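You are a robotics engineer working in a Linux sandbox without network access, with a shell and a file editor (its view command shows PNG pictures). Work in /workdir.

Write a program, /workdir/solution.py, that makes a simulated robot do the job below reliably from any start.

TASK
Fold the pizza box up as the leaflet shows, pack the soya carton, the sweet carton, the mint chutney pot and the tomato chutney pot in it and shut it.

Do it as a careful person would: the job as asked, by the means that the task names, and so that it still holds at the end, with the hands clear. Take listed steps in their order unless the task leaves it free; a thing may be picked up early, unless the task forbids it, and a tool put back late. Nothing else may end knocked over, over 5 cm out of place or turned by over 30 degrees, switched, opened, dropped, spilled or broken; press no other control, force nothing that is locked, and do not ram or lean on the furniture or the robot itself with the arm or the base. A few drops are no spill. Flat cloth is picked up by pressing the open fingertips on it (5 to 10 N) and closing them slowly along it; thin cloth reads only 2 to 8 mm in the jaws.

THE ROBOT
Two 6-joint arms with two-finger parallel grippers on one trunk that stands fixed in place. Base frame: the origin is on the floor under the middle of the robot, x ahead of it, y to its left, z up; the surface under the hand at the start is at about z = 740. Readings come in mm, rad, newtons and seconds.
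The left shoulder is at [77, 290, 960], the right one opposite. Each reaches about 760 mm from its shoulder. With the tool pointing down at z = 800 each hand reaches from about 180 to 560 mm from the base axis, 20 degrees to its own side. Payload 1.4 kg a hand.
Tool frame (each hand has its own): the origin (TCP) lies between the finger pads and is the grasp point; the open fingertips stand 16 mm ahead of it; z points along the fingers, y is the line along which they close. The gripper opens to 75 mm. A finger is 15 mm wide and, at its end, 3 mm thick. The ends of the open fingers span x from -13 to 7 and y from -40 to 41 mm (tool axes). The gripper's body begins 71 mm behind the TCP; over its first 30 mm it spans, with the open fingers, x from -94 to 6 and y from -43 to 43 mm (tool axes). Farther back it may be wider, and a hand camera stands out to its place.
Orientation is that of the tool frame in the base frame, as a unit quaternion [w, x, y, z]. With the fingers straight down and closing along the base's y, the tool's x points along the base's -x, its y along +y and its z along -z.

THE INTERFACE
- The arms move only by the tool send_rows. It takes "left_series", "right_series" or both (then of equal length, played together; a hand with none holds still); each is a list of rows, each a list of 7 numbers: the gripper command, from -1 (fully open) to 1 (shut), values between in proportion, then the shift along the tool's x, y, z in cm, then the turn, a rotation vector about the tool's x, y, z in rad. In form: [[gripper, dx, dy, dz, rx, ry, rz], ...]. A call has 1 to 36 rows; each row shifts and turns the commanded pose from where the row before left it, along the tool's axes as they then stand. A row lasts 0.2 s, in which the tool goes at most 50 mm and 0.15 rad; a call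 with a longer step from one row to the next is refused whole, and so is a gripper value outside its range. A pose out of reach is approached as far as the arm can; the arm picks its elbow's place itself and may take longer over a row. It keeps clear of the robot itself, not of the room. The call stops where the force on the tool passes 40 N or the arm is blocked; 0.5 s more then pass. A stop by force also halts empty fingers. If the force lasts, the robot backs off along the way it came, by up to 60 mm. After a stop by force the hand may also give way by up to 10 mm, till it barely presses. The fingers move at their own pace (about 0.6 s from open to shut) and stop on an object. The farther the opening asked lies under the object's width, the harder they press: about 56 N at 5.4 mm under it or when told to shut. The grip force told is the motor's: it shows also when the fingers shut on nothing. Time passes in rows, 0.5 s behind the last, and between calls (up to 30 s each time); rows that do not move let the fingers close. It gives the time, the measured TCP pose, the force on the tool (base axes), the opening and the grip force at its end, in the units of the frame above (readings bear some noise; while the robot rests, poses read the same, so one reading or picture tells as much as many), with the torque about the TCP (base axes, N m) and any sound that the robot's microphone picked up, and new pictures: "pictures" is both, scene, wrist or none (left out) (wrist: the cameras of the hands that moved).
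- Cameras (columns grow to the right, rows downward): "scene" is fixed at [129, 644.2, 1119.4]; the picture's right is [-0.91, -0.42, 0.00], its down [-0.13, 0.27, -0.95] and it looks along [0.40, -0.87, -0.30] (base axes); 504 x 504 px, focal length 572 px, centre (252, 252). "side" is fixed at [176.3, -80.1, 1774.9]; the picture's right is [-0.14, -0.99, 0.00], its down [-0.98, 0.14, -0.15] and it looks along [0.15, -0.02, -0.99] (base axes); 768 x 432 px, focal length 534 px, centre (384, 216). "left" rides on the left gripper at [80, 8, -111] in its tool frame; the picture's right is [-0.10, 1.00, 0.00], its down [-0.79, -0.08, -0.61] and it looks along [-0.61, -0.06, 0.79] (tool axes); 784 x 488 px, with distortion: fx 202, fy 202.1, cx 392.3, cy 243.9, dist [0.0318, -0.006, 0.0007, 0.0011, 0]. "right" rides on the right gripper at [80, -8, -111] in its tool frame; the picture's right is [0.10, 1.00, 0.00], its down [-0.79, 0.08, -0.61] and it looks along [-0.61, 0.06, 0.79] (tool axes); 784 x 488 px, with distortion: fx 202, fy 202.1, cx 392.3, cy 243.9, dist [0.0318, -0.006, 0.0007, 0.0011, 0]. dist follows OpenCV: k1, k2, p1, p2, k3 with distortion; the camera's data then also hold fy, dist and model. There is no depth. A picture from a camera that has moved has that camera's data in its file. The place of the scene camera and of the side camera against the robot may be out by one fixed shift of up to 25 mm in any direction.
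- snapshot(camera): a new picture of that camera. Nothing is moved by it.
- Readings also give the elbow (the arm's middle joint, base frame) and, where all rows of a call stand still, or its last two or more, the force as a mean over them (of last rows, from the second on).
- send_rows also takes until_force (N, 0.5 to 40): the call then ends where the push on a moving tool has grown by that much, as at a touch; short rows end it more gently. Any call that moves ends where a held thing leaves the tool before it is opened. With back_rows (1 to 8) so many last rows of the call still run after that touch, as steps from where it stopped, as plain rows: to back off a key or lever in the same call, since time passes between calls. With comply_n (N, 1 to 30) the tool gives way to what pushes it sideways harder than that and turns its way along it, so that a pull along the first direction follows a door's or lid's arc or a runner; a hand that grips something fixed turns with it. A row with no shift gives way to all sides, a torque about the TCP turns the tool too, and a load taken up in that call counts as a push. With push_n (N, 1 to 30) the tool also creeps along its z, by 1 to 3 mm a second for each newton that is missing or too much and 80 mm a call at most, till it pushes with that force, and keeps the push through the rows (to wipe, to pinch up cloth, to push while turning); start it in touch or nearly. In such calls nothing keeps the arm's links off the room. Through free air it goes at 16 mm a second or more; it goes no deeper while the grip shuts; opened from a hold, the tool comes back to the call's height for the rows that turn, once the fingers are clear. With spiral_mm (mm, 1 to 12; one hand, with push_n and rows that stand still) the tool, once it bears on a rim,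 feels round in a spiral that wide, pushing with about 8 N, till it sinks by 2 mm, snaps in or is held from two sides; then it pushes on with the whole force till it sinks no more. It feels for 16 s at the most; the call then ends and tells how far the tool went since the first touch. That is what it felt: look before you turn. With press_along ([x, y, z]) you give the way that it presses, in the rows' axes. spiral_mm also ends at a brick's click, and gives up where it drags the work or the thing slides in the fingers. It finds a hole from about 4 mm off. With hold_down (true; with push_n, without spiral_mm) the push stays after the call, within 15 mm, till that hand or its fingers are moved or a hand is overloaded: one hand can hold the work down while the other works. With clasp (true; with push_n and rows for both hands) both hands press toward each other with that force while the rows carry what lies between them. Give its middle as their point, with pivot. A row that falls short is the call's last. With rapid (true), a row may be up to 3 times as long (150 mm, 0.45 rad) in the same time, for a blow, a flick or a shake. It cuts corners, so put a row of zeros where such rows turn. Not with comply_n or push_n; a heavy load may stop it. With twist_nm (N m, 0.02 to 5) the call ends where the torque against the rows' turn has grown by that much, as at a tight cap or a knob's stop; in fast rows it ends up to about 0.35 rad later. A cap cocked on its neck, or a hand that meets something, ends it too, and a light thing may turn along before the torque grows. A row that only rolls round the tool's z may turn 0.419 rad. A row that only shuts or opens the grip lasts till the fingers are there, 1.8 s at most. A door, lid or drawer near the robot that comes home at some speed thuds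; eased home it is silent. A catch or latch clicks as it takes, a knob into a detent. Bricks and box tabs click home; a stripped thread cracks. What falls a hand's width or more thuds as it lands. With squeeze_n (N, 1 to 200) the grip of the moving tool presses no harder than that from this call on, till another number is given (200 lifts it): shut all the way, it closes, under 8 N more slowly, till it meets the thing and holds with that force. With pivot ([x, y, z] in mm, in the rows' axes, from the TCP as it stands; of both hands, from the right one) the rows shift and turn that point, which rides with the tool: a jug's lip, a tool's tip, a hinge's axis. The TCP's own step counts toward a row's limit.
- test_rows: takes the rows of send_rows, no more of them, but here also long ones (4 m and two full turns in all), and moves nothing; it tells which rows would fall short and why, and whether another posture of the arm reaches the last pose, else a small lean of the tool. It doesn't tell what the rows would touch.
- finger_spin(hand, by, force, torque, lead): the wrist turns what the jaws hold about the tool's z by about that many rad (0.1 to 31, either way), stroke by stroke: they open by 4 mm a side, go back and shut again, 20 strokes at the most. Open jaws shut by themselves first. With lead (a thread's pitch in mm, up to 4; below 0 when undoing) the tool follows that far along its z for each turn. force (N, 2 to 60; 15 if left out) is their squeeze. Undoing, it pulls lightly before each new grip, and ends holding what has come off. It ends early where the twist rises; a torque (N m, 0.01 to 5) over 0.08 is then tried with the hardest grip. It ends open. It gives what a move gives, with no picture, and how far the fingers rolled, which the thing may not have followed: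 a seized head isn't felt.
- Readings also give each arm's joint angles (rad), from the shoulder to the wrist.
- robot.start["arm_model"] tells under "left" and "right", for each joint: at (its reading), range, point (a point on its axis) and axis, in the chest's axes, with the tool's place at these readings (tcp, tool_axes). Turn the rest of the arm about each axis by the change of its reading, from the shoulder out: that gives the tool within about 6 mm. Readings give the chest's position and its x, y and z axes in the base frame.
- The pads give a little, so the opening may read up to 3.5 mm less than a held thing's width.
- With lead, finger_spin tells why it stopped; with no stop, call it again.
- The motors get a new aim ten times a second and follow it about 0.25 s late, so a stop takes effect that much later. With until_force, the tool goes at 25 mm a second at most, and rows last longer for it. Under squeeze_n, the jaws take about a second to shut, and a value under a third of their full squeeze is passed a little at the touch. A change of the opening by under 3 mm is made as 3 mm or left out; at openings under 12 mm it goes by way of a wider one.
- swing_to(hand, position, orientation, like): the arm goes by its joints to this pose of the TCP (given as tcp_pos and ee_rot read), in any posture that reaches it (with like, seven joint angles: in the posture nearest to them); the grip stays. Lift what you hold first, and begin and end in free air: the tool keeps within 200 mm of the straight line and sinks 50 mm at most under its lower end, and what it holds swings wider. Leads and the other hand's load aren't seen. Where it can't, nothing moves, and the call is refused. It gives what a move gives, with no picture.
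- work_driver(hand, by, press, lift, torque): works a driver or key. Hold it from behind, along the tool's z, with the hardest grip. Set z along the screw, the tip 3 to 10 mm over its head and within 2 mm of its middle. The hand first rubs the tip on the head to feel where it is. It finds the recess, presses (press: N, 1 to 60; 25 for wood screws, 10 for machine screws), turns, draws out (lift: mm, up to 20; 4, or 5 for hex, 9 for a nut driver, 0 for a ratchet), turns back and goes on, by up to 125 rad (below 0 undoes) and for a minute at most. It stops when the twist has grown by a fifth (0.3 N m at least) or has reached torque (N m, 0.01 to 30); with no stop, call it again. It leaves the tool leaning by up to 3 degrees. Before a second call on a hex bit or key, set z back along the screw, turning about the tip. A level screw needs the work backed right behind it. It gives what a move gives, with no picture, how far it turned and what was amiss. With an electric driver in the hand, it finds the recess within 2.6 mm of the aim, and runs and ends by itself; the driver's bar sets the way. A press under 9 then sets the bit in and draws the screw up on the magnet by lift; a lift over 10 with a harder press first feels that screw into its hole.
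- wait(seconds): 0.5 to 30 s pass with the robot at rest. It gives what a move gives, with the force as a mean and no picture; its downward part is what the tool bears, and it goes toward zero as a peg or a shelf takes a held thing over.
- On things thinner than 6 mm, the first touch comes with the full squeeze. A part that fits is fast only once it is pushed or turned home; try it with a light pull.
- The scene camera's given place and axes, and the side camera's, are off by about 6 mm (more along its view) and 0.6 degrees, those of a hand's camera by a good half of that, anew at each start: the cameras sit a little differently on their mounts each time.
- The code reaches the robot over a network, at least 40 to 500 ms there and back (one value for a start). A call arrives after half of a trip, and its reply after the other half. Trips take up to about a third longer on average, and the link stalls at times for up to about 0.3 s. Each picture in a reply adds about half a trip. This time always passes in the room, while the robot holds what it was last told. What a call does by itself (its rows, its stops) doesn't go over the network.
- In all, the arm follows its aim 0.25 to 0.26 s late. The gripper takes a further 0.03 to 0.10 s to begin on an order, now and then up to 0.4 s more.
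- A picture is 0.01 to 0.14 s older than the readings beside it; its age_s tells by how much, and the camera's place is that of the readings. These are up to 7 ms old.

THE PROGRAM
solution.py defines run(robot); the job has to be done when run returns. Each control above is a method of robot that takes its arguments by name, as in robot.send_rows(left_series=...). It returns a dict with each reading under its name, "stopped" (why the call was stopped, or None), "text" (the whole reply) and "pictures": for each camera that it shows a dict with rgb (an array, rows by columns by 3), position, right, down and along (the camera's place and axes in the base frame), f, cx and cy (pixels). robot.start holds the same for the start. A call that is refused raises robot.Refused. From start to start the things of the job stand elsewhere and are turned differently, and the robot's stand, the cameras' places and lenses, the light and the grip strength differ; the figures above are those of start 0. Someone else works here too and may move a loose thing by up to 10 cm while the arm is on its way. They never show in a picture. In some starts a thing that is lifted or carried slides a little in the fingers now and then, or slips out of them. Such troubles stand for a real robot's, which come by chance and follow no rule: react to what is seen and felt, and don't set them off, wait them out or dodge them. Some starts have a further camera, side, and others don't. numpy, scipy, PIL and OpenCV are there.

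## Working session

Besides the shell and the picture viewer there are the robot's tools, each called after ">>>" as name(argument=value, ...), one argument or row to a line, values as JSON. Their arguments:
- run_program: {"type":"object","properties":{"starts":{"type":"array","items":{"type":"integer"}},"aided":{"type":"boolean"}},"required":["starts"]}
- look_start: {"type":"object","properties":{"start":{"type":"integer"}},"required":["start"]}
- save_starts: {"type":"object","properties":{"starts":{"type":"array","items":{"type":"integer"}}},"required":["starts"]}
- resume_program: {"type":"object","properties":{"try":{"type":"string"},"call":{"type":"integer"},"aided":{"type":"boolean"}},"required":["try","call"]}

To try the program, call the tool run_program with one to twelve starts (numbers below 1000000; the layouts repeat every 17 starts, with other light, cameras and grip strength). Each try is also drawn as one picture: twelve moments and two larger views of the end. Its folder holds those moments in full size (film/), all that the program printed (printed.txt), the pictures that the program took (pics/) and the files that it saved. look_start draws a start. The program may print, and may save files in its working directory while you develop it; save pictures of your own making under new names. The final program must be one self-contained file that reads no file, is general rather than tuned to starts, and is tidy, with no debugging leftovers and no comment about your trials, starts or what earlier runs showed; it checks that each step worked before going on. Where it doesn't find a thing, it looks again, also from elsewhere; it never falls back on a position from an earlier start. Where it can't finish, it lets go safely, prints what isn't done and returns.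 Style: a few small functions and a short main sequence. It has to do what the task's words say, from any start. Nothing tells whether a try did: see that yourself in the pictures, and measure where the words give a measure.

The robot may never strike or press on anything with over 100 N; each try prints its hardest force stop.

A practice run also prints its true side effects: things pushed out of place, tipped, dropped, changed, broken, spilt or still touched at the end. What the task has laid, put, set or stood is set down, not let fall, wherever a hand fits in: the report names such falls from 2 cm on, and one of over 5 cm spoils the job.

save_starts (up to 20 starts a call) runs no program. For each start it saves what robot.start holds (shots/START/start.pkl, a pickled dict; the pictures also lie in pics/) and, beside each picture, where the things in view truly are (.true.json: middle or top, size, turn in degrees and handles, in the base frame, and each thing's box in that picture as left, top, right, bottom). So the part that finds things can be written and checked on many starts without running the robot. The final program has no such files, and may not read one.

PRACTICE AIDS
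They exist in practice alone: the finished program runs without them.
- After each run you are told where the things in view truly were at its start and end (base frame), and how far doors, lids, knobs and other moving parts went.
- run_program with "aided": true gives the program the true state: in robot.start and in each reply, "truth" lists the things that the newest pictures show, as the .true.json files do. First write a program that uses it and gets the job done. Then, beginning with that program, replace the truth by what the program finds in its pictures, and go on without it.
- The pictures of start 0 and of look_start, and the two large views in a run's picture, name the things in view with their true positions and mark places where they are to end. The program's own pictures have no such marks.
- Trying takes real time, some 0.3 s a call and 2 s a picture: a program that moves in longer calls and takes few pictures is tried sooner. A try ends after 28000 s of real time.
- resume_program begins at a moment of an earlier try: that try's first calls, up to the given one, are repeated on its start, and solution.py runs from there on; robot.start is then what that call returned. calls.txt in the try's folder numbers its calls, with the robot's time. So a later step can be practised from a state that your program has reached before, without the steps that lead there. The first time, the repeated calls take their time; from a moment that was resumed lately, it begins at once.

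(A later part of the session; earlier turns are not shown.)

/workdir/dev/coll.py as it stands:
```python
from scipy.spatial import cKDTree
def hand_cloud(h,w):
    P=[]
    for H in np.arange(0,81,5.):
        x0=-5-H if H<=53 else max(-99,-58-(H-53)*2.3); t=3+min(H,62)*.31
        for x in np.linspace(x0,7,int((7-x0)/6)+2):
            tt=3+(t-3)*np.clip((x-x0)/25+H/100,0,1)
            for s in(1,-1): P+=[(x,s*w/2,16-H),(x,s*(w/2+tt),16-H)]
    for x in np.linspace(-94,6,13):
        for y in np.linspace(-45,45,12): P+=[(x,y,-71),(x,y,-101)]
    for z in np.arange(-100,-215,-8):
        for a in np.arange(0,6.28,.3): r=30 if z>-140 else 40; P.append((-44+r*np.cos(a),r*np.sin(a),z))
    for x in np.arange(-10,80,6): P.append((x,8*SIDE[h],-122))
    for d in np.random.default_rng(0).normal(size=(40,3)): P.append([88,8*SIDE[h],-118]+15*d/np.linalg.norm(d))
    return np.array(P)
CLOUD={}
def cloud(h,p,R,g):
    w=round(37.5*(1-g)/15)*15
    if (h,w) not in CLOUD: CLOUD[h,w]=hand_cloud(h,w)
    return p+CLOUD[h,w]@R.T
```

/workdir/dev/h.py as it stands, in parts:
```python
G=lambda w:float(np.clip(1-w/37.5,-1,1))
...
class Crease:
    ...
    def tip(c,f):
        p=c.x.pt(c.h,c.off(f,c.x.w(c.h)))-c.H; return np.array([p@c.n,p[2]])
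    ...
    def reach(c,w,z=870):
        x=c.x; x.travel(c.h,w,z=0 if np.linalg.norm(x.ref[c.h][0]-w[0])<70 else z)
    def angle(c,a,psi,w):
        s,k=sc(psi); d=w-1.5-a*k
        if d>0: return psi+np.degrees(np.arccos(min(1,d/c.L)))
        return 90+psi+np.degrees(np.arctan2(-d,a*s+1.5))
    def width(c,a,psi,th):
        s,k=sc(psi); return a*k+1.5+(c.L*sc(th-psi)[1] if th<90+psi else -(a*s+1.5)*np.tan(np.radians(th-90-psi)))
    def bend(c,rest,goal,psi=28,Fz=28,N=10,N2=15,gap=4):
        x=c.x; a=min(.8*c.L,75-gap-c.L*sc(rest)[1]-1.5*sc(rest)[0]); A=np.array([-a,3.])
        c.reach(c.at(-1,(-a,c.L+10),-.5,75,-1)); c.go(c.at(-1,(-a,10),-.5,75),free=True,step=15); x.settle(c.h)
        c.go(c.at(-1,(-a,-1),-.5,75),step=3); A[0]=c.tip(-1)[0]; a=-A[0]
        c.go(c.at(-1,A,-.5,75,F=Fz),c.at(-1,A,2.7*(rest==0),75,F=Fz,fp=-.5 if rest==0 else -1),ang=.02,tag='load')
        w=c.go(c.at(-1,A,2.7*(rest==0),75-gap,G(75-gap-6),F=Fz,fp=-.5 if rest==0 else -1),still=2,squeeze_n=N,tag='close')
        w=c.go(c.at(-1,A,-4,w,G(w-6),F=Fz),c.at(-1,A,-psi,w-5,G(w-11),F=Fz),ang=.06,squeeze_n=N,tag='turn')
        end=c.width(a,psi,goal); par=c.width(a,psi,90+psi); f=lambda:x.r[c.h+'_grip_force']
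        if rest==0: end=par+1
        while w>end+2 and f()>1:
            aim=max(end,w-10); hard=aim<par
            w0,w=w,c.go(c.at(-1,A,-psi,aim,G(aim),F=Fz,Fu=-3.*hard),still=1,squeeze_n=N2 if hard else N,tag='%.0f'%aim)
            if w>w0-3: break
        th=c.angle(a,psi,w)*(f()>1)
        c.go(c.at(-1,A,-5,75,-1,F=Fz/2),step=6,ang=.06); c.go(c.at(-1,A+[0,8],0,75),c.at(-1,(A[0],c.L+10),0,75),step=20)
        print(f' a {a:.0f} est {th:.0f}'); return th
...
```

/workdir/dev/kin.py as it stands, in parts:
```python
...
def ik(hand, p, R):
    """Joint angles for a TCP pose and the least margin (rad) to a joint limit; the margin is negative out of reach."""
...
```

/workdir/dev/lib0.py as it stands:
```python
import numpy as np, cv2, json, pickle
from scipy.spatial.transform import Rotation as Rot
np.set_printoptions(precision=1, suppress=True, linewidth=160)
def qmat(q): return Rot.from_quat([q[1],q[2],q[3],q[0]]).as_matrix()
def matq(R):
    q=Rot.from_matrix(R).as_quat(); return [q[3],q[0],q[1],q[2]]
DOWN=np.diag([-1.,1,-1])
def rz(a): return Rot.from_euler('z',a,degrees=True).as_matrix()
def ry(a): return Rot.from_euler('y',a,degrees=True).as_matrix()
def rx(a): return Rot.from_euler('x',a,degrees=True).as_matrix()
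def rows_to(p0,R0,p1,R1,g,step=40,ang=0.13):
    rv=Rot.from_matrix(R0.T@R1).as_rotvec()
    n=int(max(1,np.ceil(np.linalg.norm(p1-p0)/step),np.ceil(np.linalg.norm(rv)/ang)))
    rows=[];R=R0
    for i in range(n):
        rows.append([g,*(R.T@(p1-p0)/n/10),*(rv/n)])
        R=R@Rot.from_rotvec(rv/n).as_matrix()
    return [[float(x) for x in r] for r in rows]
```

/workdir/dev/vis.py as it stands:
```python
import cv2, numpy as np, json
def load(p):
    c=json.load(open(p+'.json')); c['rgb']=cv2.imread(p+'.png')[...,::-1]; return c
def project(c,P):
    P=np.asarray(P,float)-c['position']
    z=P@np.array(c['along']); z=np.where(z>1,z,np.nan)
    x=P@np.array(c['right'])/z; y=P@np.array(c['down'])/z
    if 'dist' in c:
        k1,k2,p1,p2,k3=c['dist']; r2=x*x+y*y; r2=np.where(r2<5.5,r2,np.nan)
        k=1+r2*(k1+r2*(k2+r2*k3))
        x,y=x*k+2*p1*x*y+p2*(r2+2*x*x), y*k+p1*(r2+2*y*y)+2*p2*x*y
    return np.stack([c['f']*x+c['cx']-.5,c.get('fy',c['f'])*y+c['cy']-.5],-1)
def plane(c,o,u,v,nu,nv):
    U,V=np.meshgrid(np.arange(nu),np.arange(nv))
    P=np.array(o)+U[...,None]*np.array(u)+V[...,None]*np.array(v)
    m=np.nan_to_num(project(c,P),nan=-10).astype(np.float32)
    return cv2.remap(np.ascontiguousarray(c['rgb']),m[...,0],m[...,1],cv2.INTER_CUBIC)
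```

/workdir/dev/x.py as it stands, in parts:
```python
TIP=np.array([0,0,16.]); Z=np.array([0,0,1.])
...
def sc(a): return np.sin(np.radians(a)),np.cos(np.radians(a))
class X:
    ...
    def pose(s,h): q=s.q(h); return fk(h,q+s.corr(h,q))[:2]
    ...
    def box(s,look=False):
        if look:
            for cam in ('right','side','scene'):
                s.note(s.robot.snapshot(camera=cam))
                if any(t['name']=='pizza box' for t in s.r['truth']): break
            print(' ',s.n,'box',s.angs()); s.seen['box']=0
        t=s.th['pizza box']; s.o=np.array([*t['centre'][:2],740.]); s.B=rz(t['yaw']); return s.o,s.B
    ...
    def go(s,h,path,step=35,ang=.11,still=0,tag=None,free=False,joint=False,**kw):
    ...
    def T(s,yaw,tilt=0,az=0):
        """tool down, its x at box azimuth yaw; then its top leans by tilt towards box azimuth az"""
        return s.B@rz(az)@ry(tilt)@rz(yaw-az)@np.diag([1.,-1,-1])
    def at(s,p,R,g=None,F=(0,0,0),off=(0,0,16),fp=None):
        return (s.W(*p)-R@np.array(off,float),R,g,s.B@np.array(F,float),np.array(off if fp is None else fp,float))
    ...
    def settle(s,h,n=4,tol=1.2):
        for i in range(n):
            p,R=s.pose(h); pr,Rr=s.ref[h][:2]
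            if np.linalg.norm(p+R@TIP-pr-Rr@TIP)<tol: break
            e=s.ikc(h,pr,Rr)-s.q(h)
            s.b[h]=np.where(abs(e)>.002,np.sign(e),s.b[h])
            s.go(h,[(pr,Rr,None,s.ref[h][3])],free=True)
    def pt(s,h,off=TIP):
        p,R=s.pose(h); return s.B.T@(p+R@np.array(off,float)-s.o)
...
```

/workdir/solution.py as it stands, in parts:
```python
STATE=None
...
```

```bash
cd /workdir && cat > dev/e5.py <<'E'
def run(robot):
    x=X(robot); h='right'; Fz=28
    for sd in (-1,1):
        c=Crease(x,h,(86.5*sd,20),90-90*sd,90,50); a=21; A=np.array([-a,3.]); P=dict(pictures='wrist')
        c.reach(c.at(-1,(-a,c.L+10),-.5,75,-1)); c.go(c.at(-1,(-a,10),-.5,75),free=True,step=15); x.settle(c.h)
        c.go(c.at(-1,(-a,-1),-.5,75),step=3,tag='touch',**P); A[0]=c.tip(-1)[0]; a=-A[0]
        c.go(c.at(-1,A,-.5,75,F=Fz),tag='load',**P)
        c.go(c.at(-1,A,2.7,75,F=Fz,fp=-.5),ang=.02,tag='tilt',**P)
        w=c.go(c.at(-1,A,2.7,71,G(65),F=Fz,fp=-.5),still=2,squeeze_n=10,tag='close',**P)
        c.go(c.at(-1,A+[0,10],0,75,-1))
E
./mk e5
cat > tmp/crop.py <<'E'
import sys,glob,cv2,numpy as np
d=glob.glob(f'/workdir/runs/{int(sys.argv[1]):03d}_*')[0]; cam=sys.argv[2]; x0,y0,x1,y1,k,cols=map(int,sys.argv[3:9])
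fs=sorted(glob.glob(d+f'/pics/*_{cam}.png'))[1:]
if len(sys.argv)>9: fs=[fs[int(i)] for i in sys.argv[9].split(',')]
I=[cv2.resize(cv2.imread(f)[y0:y1,x0:x1],None,fx=k/10,fy=k/10,interpolation=cv2.INTER_CUBIC) for f in fs]
while len(I)%cols: I.append(I[0]*0)
cv2.imwrite('/workdir/tmp/a.png',np.vstack([np.hstack(I[i:i+cols]) for i in range(0,len(I),cols)])); print(len(fs))
E
```

```text
(no output)
```

>>> run_program(
  starts=[3],
  aided=true,
)

```text
start 3: the program ran to its end; ended at 38 s after 20 calls; force stops 0; side effects: none; picture: runs/028_start3/film.png
truly, at the start (base frame, mm): pizza box middle [412.0, -172.0, 741.0], turned -166.0 degrees; soya carton middle [458.0, 156.0, 764.0], turned -88.0 degrees; pizza box inside top [413.0, -173.0, 743.0], turned -166.0 degrees; sweet carton middle [537.0, 159.0, 760.0], turned -88.0 degrees; mint chutney pot middle [305.0, 152.0, 763.0], turned -88.0 degrees; tomato chutney pot middle [380.0, 154.0, 763.0], turned -88.0 degrees; pizza box right front ear middle [276.0, -84.0, 741.0], turned to -0.0 degrees (shut 90.0, open 0.0); pizza box front wall middle [385.0, -58.0, 741.0], turned to -0.0 degrees (shut 90.0, open 0.0); pizza box wall top middle [378.0, -30.0, 741.0], turned to -0.0 degrees (shut 90.0, open 0.0); pizza box inner wall middle [372.0, -3.0, 741.0], turned to 0.0 degrees (shut 90.0, open 0.0); pizza box right side middle [304.0, -198.0, 741.0], turned to 0.0 degrees (shut 90.0, open 0.0); pizza box left front ear middle [493.0, -31.0, 741.0], turned to -0.0 degrees (shut 90.0, open 0.0); pizza box left side middle [521.0, -145.0, 741.0], turned to 0.0 degrees (shut 90.0, open 0.0); pizza box right back ear middle [331.0, -311.0, 741.0], turned to 0.0 degrees (shut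 90.0, open 0.0); pizza box back wall middle [440.0, -285.0, 741.0], turned to -0.0 degrees (shut 90.0, open 0.0); snack board middle [420.0, 155.0, 744.0], turned -88.0 degrees
truly, at the end (base frame, mm): pizza box middle [409.0, -172.0, 742.0], turned -166.0 degrees; soya carton middle [458.0, 156.0, 764.0], turned -88.0 degrees; pizza box inside top [409.0, -174.0, 743.0], turned -166.0 degrees; sweet carton middle [537.0, 159.0, 760.0], turned -88.0 degrees; mint chutney pot middle [305.0, 152.0, 763.0], turned -88.0 degrees; tomato chutney pot middle [380.0, 154.0, 763.0], turned -88.0 degrees; pizza box right side middle [300.0, -199.0, 742.0], turned to 0.5 degrees (shut 90.0, open 0.0); pizza box right back ear middle [328.0, -312.0, 742.0], turned to 0.0 degrees (shut 90.0, open 0.0); pizza box right front ear middle [273.0, -85.0, 742.0], turned to 0.0 degrees (shut 90.0, open 0.0); pizza box back wall middle [437.0, -286.0, 741.0], turned to -0.0 degrees (shut 90.0, open 0.0); pizza box front wall middle [381.0, -59.0, 742.0], turned to 0.0 degrees (shut 90.0, open 0.0); pizza box wall top middle [374.0, -31.0, 742.0], turned to 0.0 degrees (shut 90.0, open 0.0); pizza box right lid wing middle [366.0, -421.0, 742.0], turned to 0.0 degrees (shut 90.0, open 0.0); pizza box left side middle [517.0, -146.0, 742.0], turned to 0.0 degrees (shut 90.0, open 0.0); pizza box inner wall middle [368.0, -4.0, 742.0], turned to 0.0 degrees (shut 90.0, open 0.0); pizza box lid middle [463.0, -394.0, 741.0], turned to 0.0 degrees (shut 90.0, open 0.0)
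truly, parts that move: pizza box right front ear turns from 90 (shut) to 0 (open) degrees: -0 at the start, -0 to -0 on the way, 0 at the end; pizza box front wall turns from 90 (shut) to 0 (open) degrees: -0 at the start, -0 to -0 on the way, 0 at the end; pizza box wall top turns from 90 (shut) to 0 (open) degrees: -0 at the start, -0 to -0 on the way, 0 at the end; pizza box inner wall turns from 90 (shut) to 0 (open) degrees: 0 at the start, 0 to 0 on the way, 0 at the end; pizza box right side turns from 90 (shut) to 0 (open) degrees: 0 at the start, 0 to 0.5 on the way, 0.5 at the end; pizza box left front ear turns from 90 (shut) to 0 (open) degrees: -0 at the start, -0 to 0.2 on the way, 0.2 at the end; pizza box left side turns from 90 (shut) to 0 (open) degrees: 0 at the start, -0.1 to 0 on the way, 0 at the end; pizza box right back ear turns from 90 (shut) to 0 (open) degrees: 0 at the start, 0 to 0 on the way, 0 at the end
```

```bash
cd /workdir && ./pr; python3 tmp/crop.py 28 right 310 205 480 265 35 2 0,4,1,5,2,6,3,7
```

```text
runs/028_start3
touch -20.2 2.8 | 54.8 3.9 w 75.0 0 
load  -22.5 -0.0 | 52.5 -0.1 w 75.0 0 
tilt  -23.2 -2.2 | 50.9 -6.3 w 74.2 0  lbe=0.5
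close -12.6 -1.0 | 50.7 -2.8 w 63.4 0 
touch -20.9 2.5 | 53.3 3.3 w 74.2 0 
load  -12.5 -1.5 | 61.9 1.0 w 74.5 0 
tilt  -13.9 0.3 | 60.0 -1.0 w 73.9 0 
close -8.2 -2.5 | 58.9 -3.0 w 67.1 4  box[ 2. -0. -0.  0.  0.]
8
```

View /workdir/tmp/a.png

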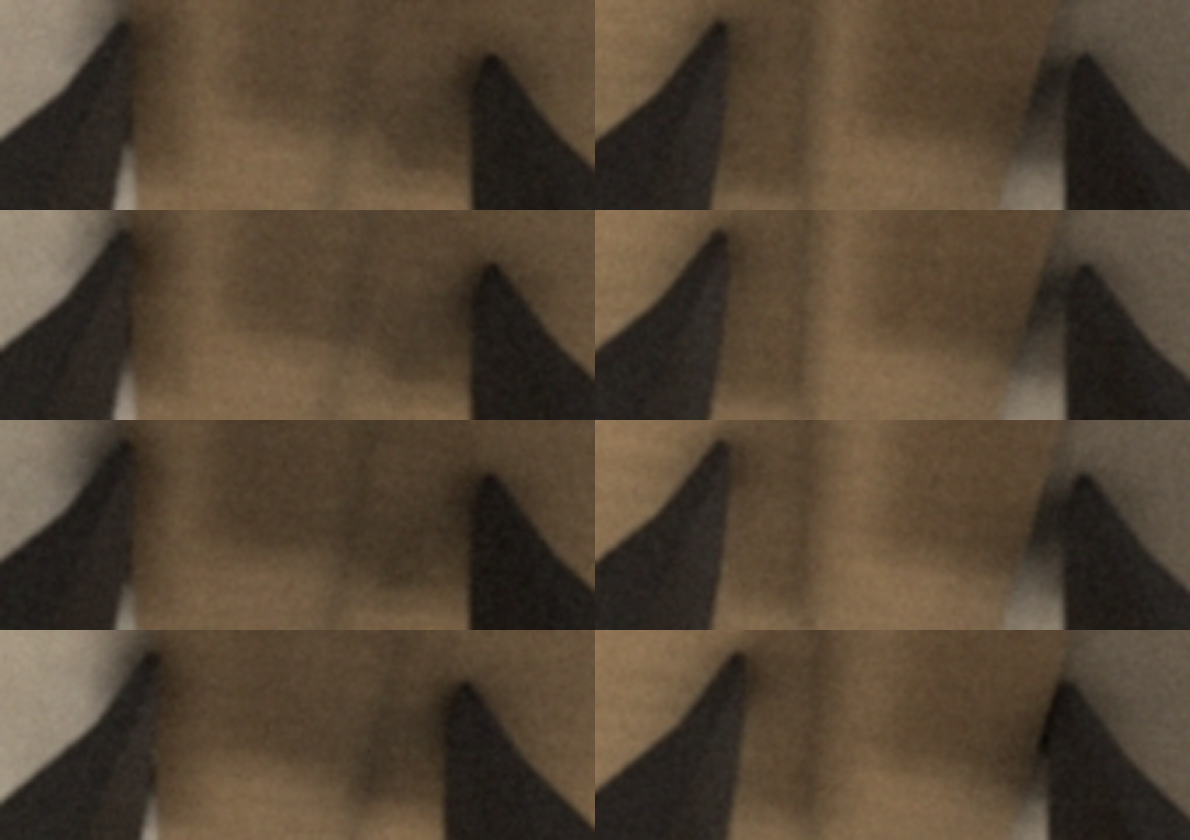

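```bash
cd /workdir && python3 - <<'E'
s=open('/workdir/dev/h.py').read()
a=s.index("    def bend("); 
s=s[:a]+'''    def f(c): return c.x.r[c.h+'_grip_force']
    def pick(c):
        x=c.x; c.yaw=max((c.az+90,c.az-90),key=lambda y:-abs(ik(c.h,*x.at(c.H,x.T(y))[:2])[0][5])); c.sg=np.sign((rz(c.yaw)@[0,-1,0])@c.n)
    def quit(c,A,Fz):
        c.go(c.at(-1,A,-5,75,-1,F=Fz/2),step=6,ang=.06); c.go(c.at(-1,A+[0,8],0,75),c.at(-1,(A[0],c.L+10),0,75),step=20)
    def lift(c,psi=26,Fz=28,N=12,gap=8,again=False,probe=()):
        x=c.x; O=np.array([c.L+gap,0.])
        c.reach(c.at(1,O+[0,c.L+10],4,75,-1)); c.go(c.at(1,O+[0,7],4,75),free=True,step=15); x.settle(c.h)
        c.go(c.at(1,O-[0,4],4,75),step=3); O[0]=c.tip(1)[0]
        c.go(c.at(1,O,1.3,75,F=14,fp=0),ang=.02); w=75
        for d in (gap+3,7,7):
            w=c.go(c.at(1,O,1.3,w-d+2,G(w-d),F=14,fp=0),step=1.5,still=1,squeeze_n=9,tag='close')
            if c.f()>3: break
        else: c.quit(O-[w,-3],Fz); return 0
        A=O-[w,-3]; a=w-c.L; w0=w
        if again: c.go(c.at(1,O,3,w,F=14,fp=.3),ang=.02,tag='again')
        c.go(c.at(-1,A,2,w,1,F=Fz,fp=-.5),squeeze_n=N)
        for p in (*probe,psi): w=c.go(c.at(-1,A,-p,w0-(p/10)**2,F=Fz),ang=.04,tag=str(p))
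        if w<10: c.quit(A,Fz); return 0
        while w>c.width(a,psi,90+psi)+4:
            w1,w=w,c.go(c.at(-1,A,-psi,w,F=Fz),tag='hold')
            if w>w1-2: break
        th=c.angle(a,psi,w); c.quit(A,Fz); return th
'''
open('/workdir/dev/h.py','w').write(s)
E
cat > dev/e4.py <<'E'
def run(robot):
    x=X(robot); h='right'
    for i,(H,az,L) in enumerate((((-86.5,20),180,50),((86.5,20),0,50),((-82,240),180,41.8),((82,240),0,41.8),((0,314.7),90,41.3))):
        c=Crease(x,h,H,az,90,L); c.pick()
        print('est',c.lift(again=i%2,probe=(4,12))); x.box(True)
E
./mk e4
```

```text
(no output)
```

>>> run_program(
  starts=[3],
  aided=true,
)

```text
start 3: the program ran to its end; ended at 49 s after 31 calls; force stops 0; side effects: none; picture: runs/029_start3/film.png
truly, at the start (base frame, mm): pizza box middle [412.0, -172.0, 741.0], turned -166.0 degrees; soya carton middle [458.0, 156.0, 764.0], turned -88.0 degrees; pizza box inside top [413.0, -173.0, 743.0], turned -166.0 degrees; sweet carton middle [537.0, 159.0, 760.0], turned -88.0 degrees; mint chutney pot middle [305.0, 152.0, 763.0], turned -88.0 degrees; tomato chutney pot middle [380.0, 154.0, 763.0], turned -88.0 degrees; pizza box right front ear middle [276.0, -84.0, 741.0], turned to -0.0 degrees (shut 90.0, open 0.0); pizza box front wall middle [385.0, -58.0, 741.0], turned to -0.0 degrees (shut 90.0, open 0.0); pizza box wall top middle [378.0, -30.0, 741.0], turned to -0.0 degrees (shut 90.0, open 0.0); pizza box inner wall middle [372.0, -3.0, 741.0], turned to 0.0 degrees (shut 90.0, open 0.0); pizza box right side middle [304.0, -198.0, 741.0], turned to 0.0 degrees (shut 90.0, open 0.0); pizza box left front ear middle [493.0, -31.0, 741.0], turned to -0.0 degrees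 (shut 90.0, open 0.0); pizza box left side middle [521.0, -145.0, 741.0], turned to 0.0 degrees (shut 90.0, open 0.0); pizza box right back ear middle [331.0, -311.0, 741.0], turned to 0.0 degrees (shut 90.0, open 0.0); pizza box back wall middle [440.0, -285.0, 741.0], turned to -0.0 degrees (shut 90.0, open 0.0); snack board middle [420.0, 155.0, 744.0], turned -88.0 degrees
truly, at the end (base frame, mm): pizza box middle [402.0, -174.0, 742.0], turned -165.0 degrees; soya carton middle [458.0, 156.0, 764.0], turned -88.0 degrees; pizza box inside top [402.0, -175.0, 743.0], turned -165.0 degrees; sweet carton middle [537.0, 159.0, 760.0], turned -88.0 degrees; mint chutney pot middle [305.0, 152.0, 763.0], turned -88.0 degrees; tomato chutney pot middle [380.0, 154.0, 763.0], turned -88.0 degrees; pizza box right side middle [294.0, -202.0, 742.0], turned to 0.0 degrees (shut 90.0, open 0.0); pizza box right back ear middle [323.0, -314.0, 742.0], turned to 0.0 degrees (shut 90.0, open 0.0); pizza box right front ear middle [264.0, -88.0, 742.0], turned to 0.0 degrees (shut 90.0, open 0.0); pizza box back wall middle [431.0, -287.0, 741.0], turned to -0.0 degrees (shut 90.0, open 0.0); pizza box front wall middle [373.0, -61.0, 742.0], turned to 0.0 degrees (shut 90.0, open 0.0); pizza box wall top middle [366.0, -33.0, 742.0], turned to -0.0 degrees (shut 90.0, open 0.0); pizza box right lid wing middle [362.0, -423.0, 742.0], turned to 0.0 degrees (shut 90.0, open 0.0); pizza box inner wall middle [359.0, -6.0, 742.0], turned to -0.0 degrees (shut 90.0, open 0.0); pizza box left side middle [509.0, -146.0, 748.0], turned to 13.8 degrees (shut 90.0, open 0.0); pizza box lid middle [459.0, -395.0, 741.0], turned to 0.0 degrees (shut 90.0, open 0.0)
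truly, parts that move: pizza box right front ear turns from 90 (shut) to 0 (open) degrees: -0 at the start, -0 to -0 on the way, 0 at the end; pizza box front wall turns from 90 (shut) to 0 (open) degrees: -0 at the start, -0 to -0 on the way, 0 at the end; pizza box wall top turns from 90 (shut) to 0 (open) degrees: -0 at the start, -0 to -0 on the way, -0 at the end; pizza box inner wall turns from 90 (shut) to 0 (open) degrees: 0 at the start, 0 to 0 on the way, -0 at the end; pizza box right side turns from 90 (shut) to 0 (open) degrees: 0 at the start, 0 to 0.1 on the way, 0 at the end; pizza box left front ear turns from 90 (shut) to 0 (open) degrees: -0 at the start, -0 to -0 on the way, 0 at the end; pizza box left side turns from 90 (shut) to 0 (open) degrees: 0 at the start, 0 to 37.7 on the way, 13.8 at the end; pizza box right back ear turns from 90 (shut) to 0 (open) degrees: 0 at the start, 0 to 0 on the way, 0 at the end
```

```bash
cd /workdir && ./pr
```

```text
runs/029_start3
close -15.1 1.3 | 54.6 -1.7 w 69.8 6 
4     -17.3 -0.8 | 50.5 1.9 w 67.9 13  ls=8.0
12    -18.8 -0.8 | 47.3 10.7 w 67.1 9  ls=18.6
26    -23.6 -5.3 | 35.0 19.5 w 63.7 9  ls=37.7
hold  -23.6 -5.4 | 35.0 19.4 w 63.7 9 
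est 53.36734104526984
  19 box  ls=13.8
close -13.5 2.2 | 49.2 -0.4 w 62.8 0  box[ 2. -0.  0.  0.  0.]
close -7.7 2.3 | 49.0 -0.2 w 56.8 0 
close -0.8 2.0 | 48.7 -0.4 w 49.5 0 
est 0
  31 box  box[10. -0.  0.  1.  0.]
*int(p[2]<z-1)+[(up(w[0]),*w[1:])]+[w]*int(w[0][2]<z-1),joint=True,free=True,**kw)
    ~~~~^^^^^^^^^^^^^^^^^^^^^^^^^^^^^^^^^^^^^^^^^^^^^^^^^^^^^^^^^^^^^^^^^^^^^^^^^^^^^^^^^^^^^^^^^^^^^^^^^^^^^^^^^^^^^^^^^
  File "solution.py", line 144, in go
    rows=s.rows(h,path,step,ang,joint); rows+=[[s.cmd[h][2],0,0,0,0,0,0]]*still
  File "solution.py", line 125, in rows
    if ik(h,*fk(h,q1-s.corr(h,q1))[:2])[1]<0 or m<-.06: raise RuntimeError(f'unreachable {h} {p1} {q1.round(2)} {m:.2f}')
                                                        ^^^^^^^^^^^^^^^^^^^^^^^^^^^^^^^^^^^^^^^^^^^^^^^^^^^^^^^^^^^^^^^^^
RuntimeError: unreachable right [ 556.4 -381.1  870. ] [-0.2  1.3  0.2  1.7  1.6  1.1] -0.22
```

```bash
cd /workdir && cat > tmp/lg.py <<'E'
import sys; sys.path.insert(0,'/workdir/dev')
from fit0 import *
np.set_printoptions(precision=1)
exec(open('dev/coll.py').read()); STATE=None; exec(open('dev/x.py').read())
run=glob.glob(f'runs/{int(sys.argv[1]):03d}_*')[0]; L={l['n']:l for l in pickle.load(open(run+'/log.pkl','rb'))}; h=sys.argv[4] if len(sys.argv)>4 else 'right'
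for n in range(int(sys.argv[2]),int(sys.argv[3])+1):
    l=L[n]; r=l['r']
    if h+'_tcp_pos' not in r: continue
    x=X.__new__(X); x.__dict__.update(pickle.loads(l['state'])); x.r=r; w=x.w(h); p,R=x.pose(h); pr,Rr=x.ref[h][:2]
    print(n,*[x.pt(h,(0,s*w/2,16)) for s in(-1,1)],'z',(x.B.T@R[:,2]*57.3)[:2],'ref',x.B.T@(pr+Rr@TIP-x.o),(x.B.T@Rr[:,2]*57.3)[:2],'x',(x.B.T@R[:,0])[:2].round(),'F',(x.B.T@r[h+'_force']).round(),'w',w)
E
python3 tmp/lg.py 29 20 30 | sed 's/  */ /g;s/\[ /[/g'
```

```text
20 [67.2 18.8 67.4] [142. 18.6 62.1] z [-4.1 -0.1] ref [107.1 20. 62.6] [-4. 0.] x [0. 1.] F [-1. 0. 1.] w 75.0
21 [72.1 21. 11.6] [146.9 20.9 6.7] z [-3.7 0.3] ref [107.1 20. 9.6] [-4. 0.] x [0. 1.] F [-1. -0. 3.] w 75.0
22 [65.9 19.2 13.3] [140.7 19.1 7.4] z [-4.5 0.1] ref [107.1 20. 9.6] [-4. 0.] x [0. 1.] F [2. 1. -0.] w 75.0
23 [70.5 19.3 12.2] [145.3 19.7 6.9] z [-4.1 -0.1] ref [107.1 20. 9.6] [-4. 0.] x [-0. 1.] F [-3. -1. -2.] w 75.0
24 [68.3 20.1 5.6] [143.1 20.2 -0. ] z [-4.3 -0.1] ref [107.1 20. -1.4] [-4. 0.] x [-0. 1.] F [1. -1. 6.] w 75.0
25 [69.5 19.2 1.6] [144.3 19.2 0.3] z [-1. -0.5] ref [105.6 20. 0.9] [-1.3 -0. ] x [-0. 1.] F [4. -1. 18.] w 74.8
26 [73. 18.7 2.2] [135.7 18.9 -0.4] z [-2.3 -0.7] ref [110.1 20. 0.7] [-1.3 -0. ] x [-0. 1.] F [-3. 1. 13.] w 62.8
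27 [78.8 19.2 2.3] [135.5 19.2 -0.2] z [-2.5 -0.8] ref [114.2 20. 0.7] [-1.3 -0. ] x [-0. 1.] F [-3. 0. 11.] w 56.8
28 [85.7 19.3 2. ] [135.2 19.2 -0.4] z [-2.8 -0.8] ref [117.2 20. 0.6] [-1.3 -0. ] x [0. 1.] F [-2. -1. 12.] w 49.5
29 [71.9 14.6 1.9] [146.9 16.3 2.9] z [0.8 -1.2] ref [130.9 20. 6.3] [5. -0.] x [-0. 1.] F [-1. 1. 8.] w 75.0
30 [94.8 20.9 59.3] [169.4 21.3 59.6] z [0.2 -0.2] ref [131.1 20. 60. ] [0. 0.] x [-0. 1.] F [1. 1. -2.] w 74.6
```

```bash
cd /workdir && cat > dev/e5.py <<'E'
def run(robot):
    x=X(robot); h='right'; c=Crease(x,h,(86.5,20),0,90,50); O=np.array([56.6,0]); P=dict(pictures='wrist')
    c.go(c.at(1,O,1.3,75,F=14,fp=0),tag='0',**P)
    for d in (4,8,11,15,19):
        w=c.go(c.at(1,O,1.3,75-d+2,G(75-d),F=14,fp=0),step=1.5,still=1,squeeze_n=9,tag='close',**P)
E
./mk e5 29 25; sed -n 25p runs/029_start3/calls.txt
```

```text
runs/029_start3
25 40.4 s send_rows
```

>>> resume_program(
  try="029_start3",
  call=25,
  aided=true,
)

```text
start 3: the program ran to its end; ended at 47 s after 6 calls; force stops 0; side effects: snack box right side is still touched; picture: runs/030_start3/film.png
truly, at the start (base frame, mm): pizza box middle [412.0, -172.0, 741.0], turned -166.0 degrees; soya carton middle [458.0, 156.0, 764.0], turned -88.0 degrees; pizza box inside top [413.0, -173.0, 743.0], turned -166.0 degrees; sweet carton middle [537.0, 159.0, 760.0], turned -88.0 degrees; mint chutney pot middle [305.0, 152.0, 763.0], turned -88.0 degrees; tomato chutney pot middle [380.0, 154.0, 763.0], turned -88.0 degrees; pizza box right front ear middle [276.0, -84.0, 741.0], turned to -0.0 degrees (shut 90.0, open 0.0); pizza box front wall middle [385.0, -58.0, 741.0], turned to -0.0 degrees (shut 90.0, open 0.0); pizza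 box wall top middle [378.0, -30.0, 741.0], turned to -0.0 degrees (shut 90.0, open 0.0); pizza box inner wall middle [372.0, -3.0, 741.0], turned to 0.0 degrees (shut 90.0, open 0.0); pizza box right side middle [304.0, -198.0, 741.0], turned to 0.0 degrees (shut 90.0, open 0.0); pizza box left front ear middle [493.0, -31.0, 741.0], turned to -0.0 degrees (shut 90.0, open 0.0); pizza box left side middle [521.0, -145.0, 741.0], turned to 0.0 degrees (shut 90.0, open 0.0); pizza box right back ear middle [331.0, -311.0, 741.0], turned to 0.0 degrees (shut 90.0, open 0.0); pizza box back wall middle [440.0, -285.0, 741.0], turned to -0.0 degrees (shut 90.0, open 0.0); snack board middle [420.0, 155.0, 744.0], turned -88.0 degrees
truly, at the end (base frame, mm): pizza box middle [411.0, -172.0, 742.0], turned -166.0 degrees; soya carton middle [458.0, 156.0, 764.0], turned -88.0 degrees; pizza box inside top [411.0, -173.0, 743.0], turned -166.0 degrees; sweet carton middle [537.0, 159.0, 760.0], turned -88.0 degrees; mint chutney pot middle [305.0, 152.0, 763.0], turned -88.0 degrees; tomato chutney pot middle [380.0, 154.0, 763.0], turned -88.0 degrees; pizza box right side middle [302.0, -198.0, 742.0], turned to 0.1 degrees (shut 90.0, open 0.0); pizza box right back ear middle [330.0, -311.0, 742.0], turned to 0.0 degrees (shut 90.0, open 0.0); pizza box right front ear middle [275.0, -84.0, 742.0], turned to 0.0 degrees (shut 90.0, open 0.0); pizza box back wall middle [439.0, -285.0, 742.0], turned to -0.0 degrees (shut 90.0, open 0.0); pizza box front wall middle [383.0, -58.0, 742.0], turned to 0.0 degrees (shut 90.0, open 0.0); pizza box wall top middle [376.0, -31.0, 742.0], turned to -0.0 degrees (shut 90.0, open 0.0); pizza box right lid wing middle [367.0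, -421.0, 742.0], turned to 0.0 degrees (shut 90.0, open 0.0); pizza box left side middle [519.0, -145.0, 748.0], turned to 13.8 degrees (shut 90.0, open 0.0); pizza box inner wall middle [370.0, -3.0, 742.0], turned to -0.0 degrees (shut 90.0, open 0.0); pizza box lid middle [465.0, -393.0, 741.0], turned to 0.0 degrees (shut 90.0, open 0.0)
truly, parts that move: pizza box right front ear turns from 90 (shut) to 0 (open) degrees: -0 at the start, -0 to -0 on the way, 0 at the end; pizza box front wall turns from 90 (shut) to 0 (open) degrees: -0 at the start, -0 to -0 on the way, 0 at the end; pizza box wall top turns from 90 (shut) to 0 (open) degrees: -0 at the start, -0 to -0 on the way, -0 at the end; pizza box inner wall turns from 90 (shut) to 0 (open) degrees: 0 at the start, 0 to 0 on the way, -0 at the end; pizza box right side turns from 90 (shut) to 0 (open) degrees: 0 at the start, 0 to 0.1 on the way, 0.1 at the end; pizza box left front ear turns from 90 (shut) to 0 (open) degrees: -0 at the start, -0 to -0 on the way, 0 at the end; pizza box left side turns from 90 (shut) to 0 (open) degrees: 0 at the start, 0 to 37.7 on the way, 13.8 at the end; pizza box right back ear turns from 90 (shut) to 0 (open) degrees: 0 at the start, 0 to 0 on the way, 0 at the end
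```

```bash
cd /workdir && ./pr; ls runs/030*/pics | tail -14 | tr '\n' ' '; python3 tmp/crop.py 30 right 400 210 470 260 50 3 -6,-5,-4,-3,-2,-1
```

```text
runs/030_start3
0     -17.1 1.8 | 57.7 0.5 w 74.8 0 
close -16.8 1.7 | 54.8 0.1 w 71.6 0 
close -16.2 1.8 | 52.4 -0.4 w 68.6 0 
close -13.8 1.9 | 49.6 -0.4 w 63.4 0 
close -11.7 2.0 | 48.6 -0.4 w 60.4 0 
close -8.5 2.0 | 48.5 -0.5 w 57.1 0 
033_right.json 033_right.png 034_right.json 034_right.png 035_right.json 035_right.png 036_right.json 036_right.png 037_right.json 037_right.png 039_right.json 039_right.png Traceback (most recent call last):
  File "/workdir/tmp/crop.py", line 4, in <module>
    if len(sys.argv)>9: fs=[fs[int(i)] for i in sys.argv[9].split(',')]
                            ~~^^^^^^^^
IndexError: list index out of range
```

View /workdir/tmp/a.png

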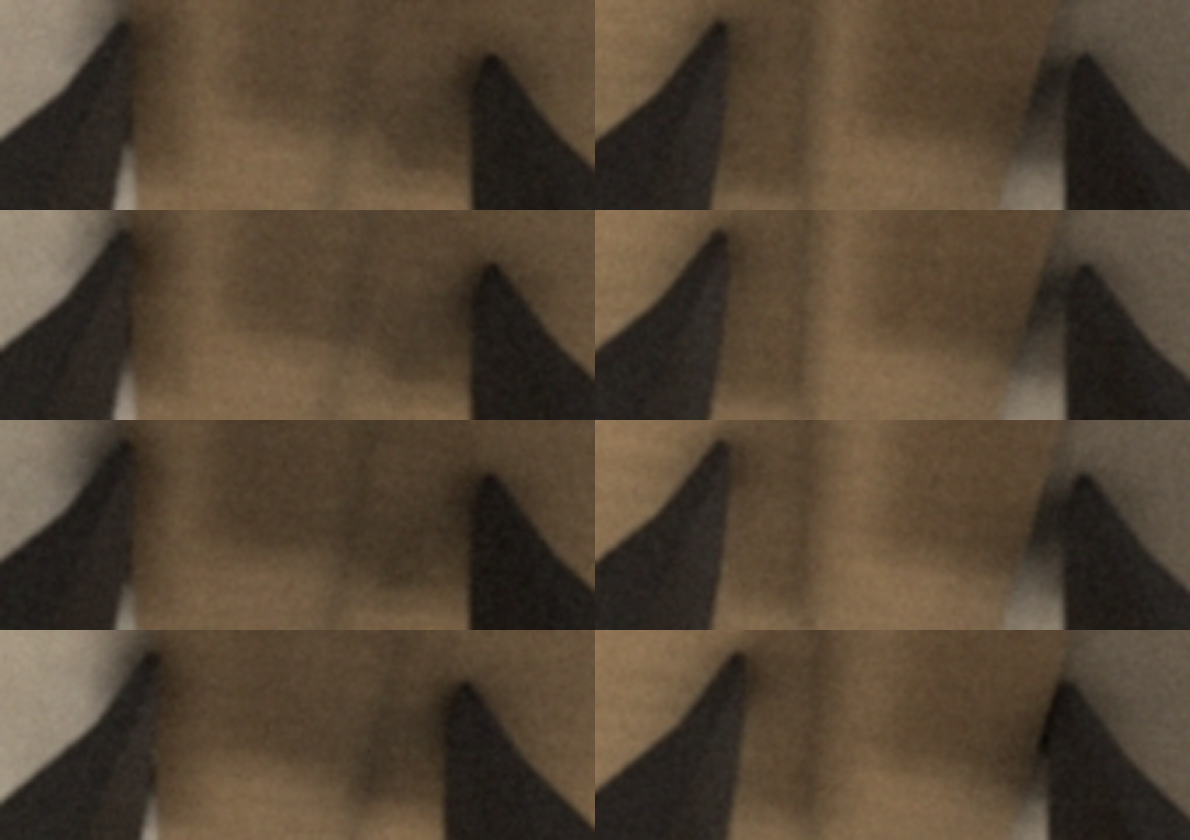

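```bash
cd /workdir && sed -i "s/_{cam}.png'))\[1:\]/_{cam}.png'))/" tmp/crop.py && python3 tmp/crop.py 30 right 405 212 465 252 55 3 -6,-5,-4,-3,-2,-1
```

```text
6
```

View /workdir/tmp/a.png

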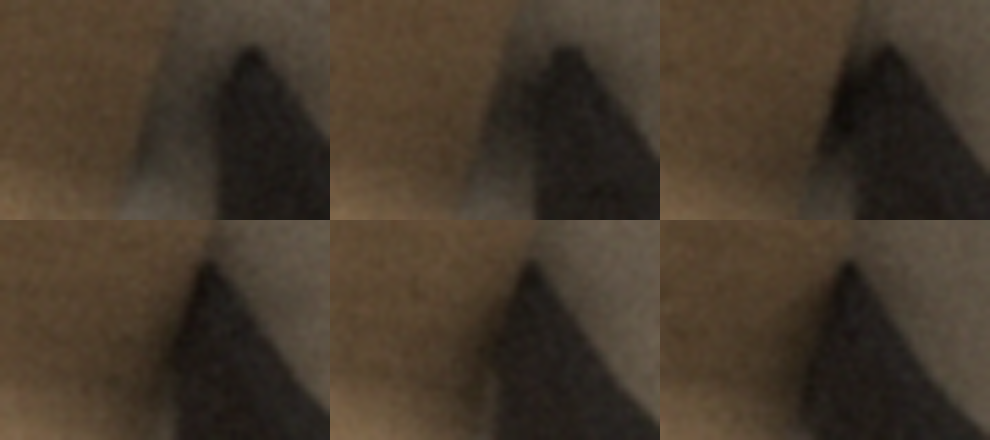

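```bash
cd /workdir && python3 - <<'E'
s=open('/workdir/dev/h.py').read()
a=s.index("    def lift("); 
s=s[:a]+'''    def lift(c,rest=0,psi=26,Fz=28,N=11,gap=7):
        x=c.x; e=c.L*sc(rest)[1]; O=np.array([c.L+gap,0.])
        c.reach(c.at(1,O+[0,c.L+10],4.5,75,-1),z=830); c.go(c.at(1,O+[0,6],4.5,75),free=True,step=15)
        c.go(c.at(1,O-[0,4],4.5,75),step=3,tag='touch'); u=e-4
        for i in range(3):
            c.go(c.at(1,(u,-2.5),4.5,75),step=4,tag='slide'); O[0]=c.tip(1)[0]
            if O[0]<e-2: break
            u-=O[0]-e+5
        c.go(c.at(1,O,4,75,F=Fz,fp=1))
        w=c.go(c.at(1,O,-1,67,G(57),F=Fz,fp=-1),ang=.011,squeeze_n=N-2,tag='bite'); w0=w
        A=O-[w,-3]; a=w-e
        if c.f()<3: c.quit(A,Fz); return 0
        c.go(c.at(-1,A,-2,w,1,F=Fz),squeeze_n=N)
        w=c.go(c.at(-1,A,-psi,w0-6,F=Fz),ang=.05,tag='turn')
        if w<8: c.quit(A,Fz); return 0
        while w>c.width(a,psi,90+psi)+4:
            w1,w=w,c.go(c.at(-1,A,-psi,w,F=Fz),tag='hold')
            if w>w1-2: break
        th=c.angle(a,psi,w); c.quit(A,Fz); return th
'''
open('/workdir/dev/h.py','w').write(s)
E
cat > dev/e4.py <<'E'
def run(robot):
    x=X(robot); h='right'
    for i,(H,az,L) in enumerate((((-86.5,20),180,50),((86.5,20),0,50),((82,240),0,41.8))):
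        c=Crease(x,h,H,az,90,L); c.pick()
        for rest in (0,15): print('est',round(c.lift(rest))); x.box(True)
E
./mk e4
```

```text
(no output)
```

>>> run_program(
  starts=[3],
  aided=true,
)

```text
start 3: the program ran to its end; ended at 140 s after 81 calls; force stops 0; side effects: none; picture: runs/031_start3/film.png
truly, at the start (base frame, mm): pizza box middle [412.0, -172.0, 741.0], turned -166.0 degrees; soya carton middle [458.0, 156.0, 764.0], turned -88.0 degrees; pizza box inside top [413.0, -173.0, 743.0], turned -166.0 degrees; sweet carton middle [537.0, 159.0, 760.0], turned -88.0 degrees; mint chutney pot middle [305.0, 152.0, 763.0], turned -88.0 degrees; tomato chutney pot middle [380.0, 154.0, 763.0], turned -88.0 degrees; pizza box right front ear middle [276.0, -84.0, 741.0], turned to -0.0 degrees (shut 90.0, open 0.0); pizza box front wall middle [385.0, -58.0, 741.0], turned to -0.0 degrees (shut 90.0, open 0.0); pizza box wall top middle [378.0, -30.0, 741.0], turned to -0.0 degrees (shut 90.0, open 0.0); pizza box inner wall middle [372.0, -3.0, 741.0], turned to 0.0 degrees (shut 90.0, open 0.0); pizza box right side middle [304.0, -198.0, 741.0], turned to 0.0 degrees (shut 90.0, open 0.0); pizza box left front ear middle [493.0, -31.0, 741.0], turned to -0.0 degrees (shut 90.0, open 0.0); pizza box left side middle [521.0, -145.0, 741.0], turned to 0.0 degrees (shut 90.0, open 0.0); pizza box right back ear middle [331.0, -311.0, 741.0], turned to 0.0 degrees (shut 90.0, open 0.0); pizza box back wall middle [440.0, -285.0, 741.0], turned to -0.0 degrees (shut 90.0, open 0.0); snack board middle [420.0, 155.0, 744.0], turned -88.0 degrees
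truly, at the end (base frame, mm): pizza box middle [406.0, -175.0, 742.0], turned -165.0 degrees; soya carton middle [458.0, 156.0, 764.0], turned -88.0 degrees; pizza box inside top [406.0, -177.0, 743.0], turned -165.0 degrees; sweet carton middle [537.0, 159.0, 760.0], turned -88.0 degrees; mint chutney pot middle [305.0, 152.0, 763.0], turned -88.0 degrees; tomato chutney pot middle [380.0, 154.0, 763.0], turned -88.0 degrees; pizza box right lid wing middle [367.0, -425.0, 743.0], turned to 3.3 degrees (shut 90.0, open 0.0); pizza box lid middle [464.0, -395.0, 741.0], turned to 0.0 degrees (shut 90.0, open 0.0); pizza box right back ear middle [330.0, -315.0, 753.0], turned to 0.0 degrees (shut 90.0, open 0.0); pizza box lid flap middle [492.0, -499.0, 742.0], turned to 0.1 degrees (shut 90.0, open 0.0); pizza box back wall middle [436.0, -288.0, 742.0], turned to -0.0 degrees (shut 90.0, open 0.0); pizza box left lid wing middle [563.0, -373.0, 742.0], turned to 0.0 degrees (shut 90.0, open 0.0); pizza box left back ear middle [543.0, -259.0, 744.0], turned to 0.4 degrees (shut 90.0, open 0.0); pizza box right side middle [300.0, -203.0, 753.0], turned to 26.6 degrees (shut 90.0, open 0.0); pizza box left side middle [513.0, -146.0, 744.0], turned to 6.3 degrees (shut 90.0, open 0.0); snack board middle [420.0, 155.0, 744.0], turned -88.0 degrees
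truly, parts that move: pizza box right front ear turns from 90 (shut) to 0 (open) degrees: -0 at the start, -0 to -0 on the way, 0 at the end; pizza box front wall turns from 90 (shut) to 0 (open) degrees: -0 at the start, -0 to -0 on the way, 0 at the end; pizza box wall top turns from 90 (shut) to 0 (open) degrees: -0 at the start, -0 to -0 on the way, -0 at the end; pizza box inner wall turns from 90 (shut) to 0 (open) degrees: 0 at the start, 0 to 0 on the way, -0 at the end; pizza box right side turns from 90 (shut) to 0 (open) degrees: 0 at the start, 0 to 56.3 on the way, 26.6 at the end; pizza box left front ear turns from 90 (shut) to 0 (open) degrees: -0 at the start, -0 to 0.2 on the way, 0.2 at the end; pizza box left side turns from 90 (shut) to 0 (open) degrees: 0 at the start, -0.1 to 6.3 on the way, 6.3 at the end; pizza box right back ear turns from 90 (shut) to 0 (open) degrees: 0 at the start, 0 to 0 on the way, 0 at the end
```

```bash
cd /workdir && ./pr
```

```text
runs/031_start3
touch -19.1 8.5 | 55.6 2.1 w 74.9 0 
slide -20.3 6.6 | 54.6 2.9 w 75.0 0 
slide -26.4 5.5 | 48.5 2.9 w 75.0 0 
slide -30.5 5.6 | 44.5 2.8 w 75.0 0 
bite  -23.3 -1.0 | 32.5 -0.9 w 55.8 0 
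est 0
  13 box 
touch -18.5 5.3 | 55.6 -0.8 w 74.4 0 
slide -21.4 3.6 | 53.1 0.1 w 74.6 0 
slide -31.7 3.5 | 42.8 -0.1 w 74.6 0  box[11.  0.  0.  1.  0.]
bite  -31.5 -0.8 | 37.8 -1.0 w 69.3 6  ls=4.0 box[14.  1. -0.  1.  0.]
turn  -38.3 -5.1 | 5.0 13.0 w 47.0 0  ls=6.3
hold  -38.4 -5.2 | -10.3 6.5 w 30.4 0 
hold  -37.8 -5.3 | -34.7 -4.0 w 3.3 0 
est 174
  27 box 
touch -17.2 5.4 | 57.6 -0.3 w 75.0 0 
slide -23.4 4.2 | 51.5 0.0 w 75.0 0 
slide -25.2 2.7 | 49.8 -0.2 w 75.0 0 
slide -34.8 4.1 | 40.1 -0.1 w 75.0 0  box[-6.  1.  0. -1.  0.]
bite  -21.1 -2.6 | 49.1 0.7 w 70.2 11  rs=4.2
turn  -29.3 2.9 | 28.5 31.7 w 64.6 9  rs=39.8
hold  -29.3 2.9 | 28.5 31.7 w 64.6 9 
est 52
  41 box  rs=16.0
touch -17.1 5.8 | 57.7 -0.1 w 75.0 0 
slide -28.0 4.7 | 46.8 -0.2 w 75.0 0 
slide -28.3 3.9 | 46.6 -0.2 w 75.0 0 
slide -28.5 3.1 | 46.4 -0.1 w 75.0 0 
bite  -14.7 -2.4 | 52.3 0.5 w 67.1 9  rs=19.9
turn  -23.6 2.5 | 30.7 28.6 w 60.3 9  rs=56.0
hold  -23.7 2.5 | 30.6 28.8 w 60.3 9 
est 59
  55 box  rs=26.6
touch -23.5 4.9 | 51.2 -0.2 w 74.9 0 
slide -30.9 4.1 | 43.9 0.0 w 75.0 0 
slide -35.6 3.4 | 39.3 -0.0 w 75.0 0 
bite  -26.4 -4.8 | 45.5 -2.8 w 71.9 10  rw=3.0
turn  -31.5 1.1 | 9.2 19.1 w 44.5 0  rw=0.1
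hold  -32.0 1.2 | -27.1 3.2 w 5.3 0 
est 174
  68 box 
touch -21.3 4.8 | 53.6 0.2 w 75.0 0 
slide -31.5 4.0 | 43.5 0.2 w 75.0 0 
slide -39.7 4.1 | 35.2 0.2 w 75.0 0 
bite  -30.4 -4.8 | 39.7 -3.1 w 70.1 12  rw=3.0 box[-2. -0.  0.  1.  0.]
turn  -36.1 1.2 | -5.9 14.0 w 32.8 0 
hold  -37.2 0.7 | -25.9 5.7 w 12.3 0 
est 164
  81 box 
```

```bash
cd /workdir && python3 tmp/lg.py 31 60 64 | sed 's/  */ /g;s/\[ /[/g'; cat > dev/e5.py <<'E'
def run(robot):
    x=X(robot); h='right'; c=Crease(x,h,(82,240),0,90,41.8); c.pick(); w=x.w(h); A=np.array([39.3-w,3]); P=dict(pictures='wrist')
    c.go(c.at(-1,A,-2,w,1,F=28),squeeze_n=11,tag='g',**P)
    for t in (3,4,5,6,8,10): c.go(c.at(-1,A,-t,w,F=28),tag=str(t),**P)
E
./mk e5 31 62
```

```text
60 [121.3 238.8 -0. ] [46.4 238.5 3.4] z [-2.7 -0.9] ref [75.3 240. 0.4] [-4.5 0. ] x [0. -1.] F [5. -2. 2.] w 75.0
61 [123.4 238.8 -1.7] [48.9 238.5 2.6] z [-3.3 0.1] ref [83.9 240. 2.6] [-4. 0.] x [0. -1.] F [-2. 1. 26.] w 74.6
62 [127.5 236. -2.8] [55.6 236.1 -4.8] z [1.6 -1.8] ref [87.9 240. -0.6] [1. 0.] x [-0. -1.] F [2. -1. 29.] w 71.9
63 [126.2 236.6 -0.2] [54.5 236.6 -3.3] z [2.5 -1.7] ref [85.4 240. 4.3] [2. 0.] x [-0. -1.] F [2. -1. 27.] w 71.8
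64 [91.2 242.2 19.1] [50.5 242.7 1.1] z [23.2 -0.4] ref [79.1 240. 17.4] [25.1 -0. ] x [-0. -1.] F [1. -1. 29.] w 44.5
runs/031_start3
```

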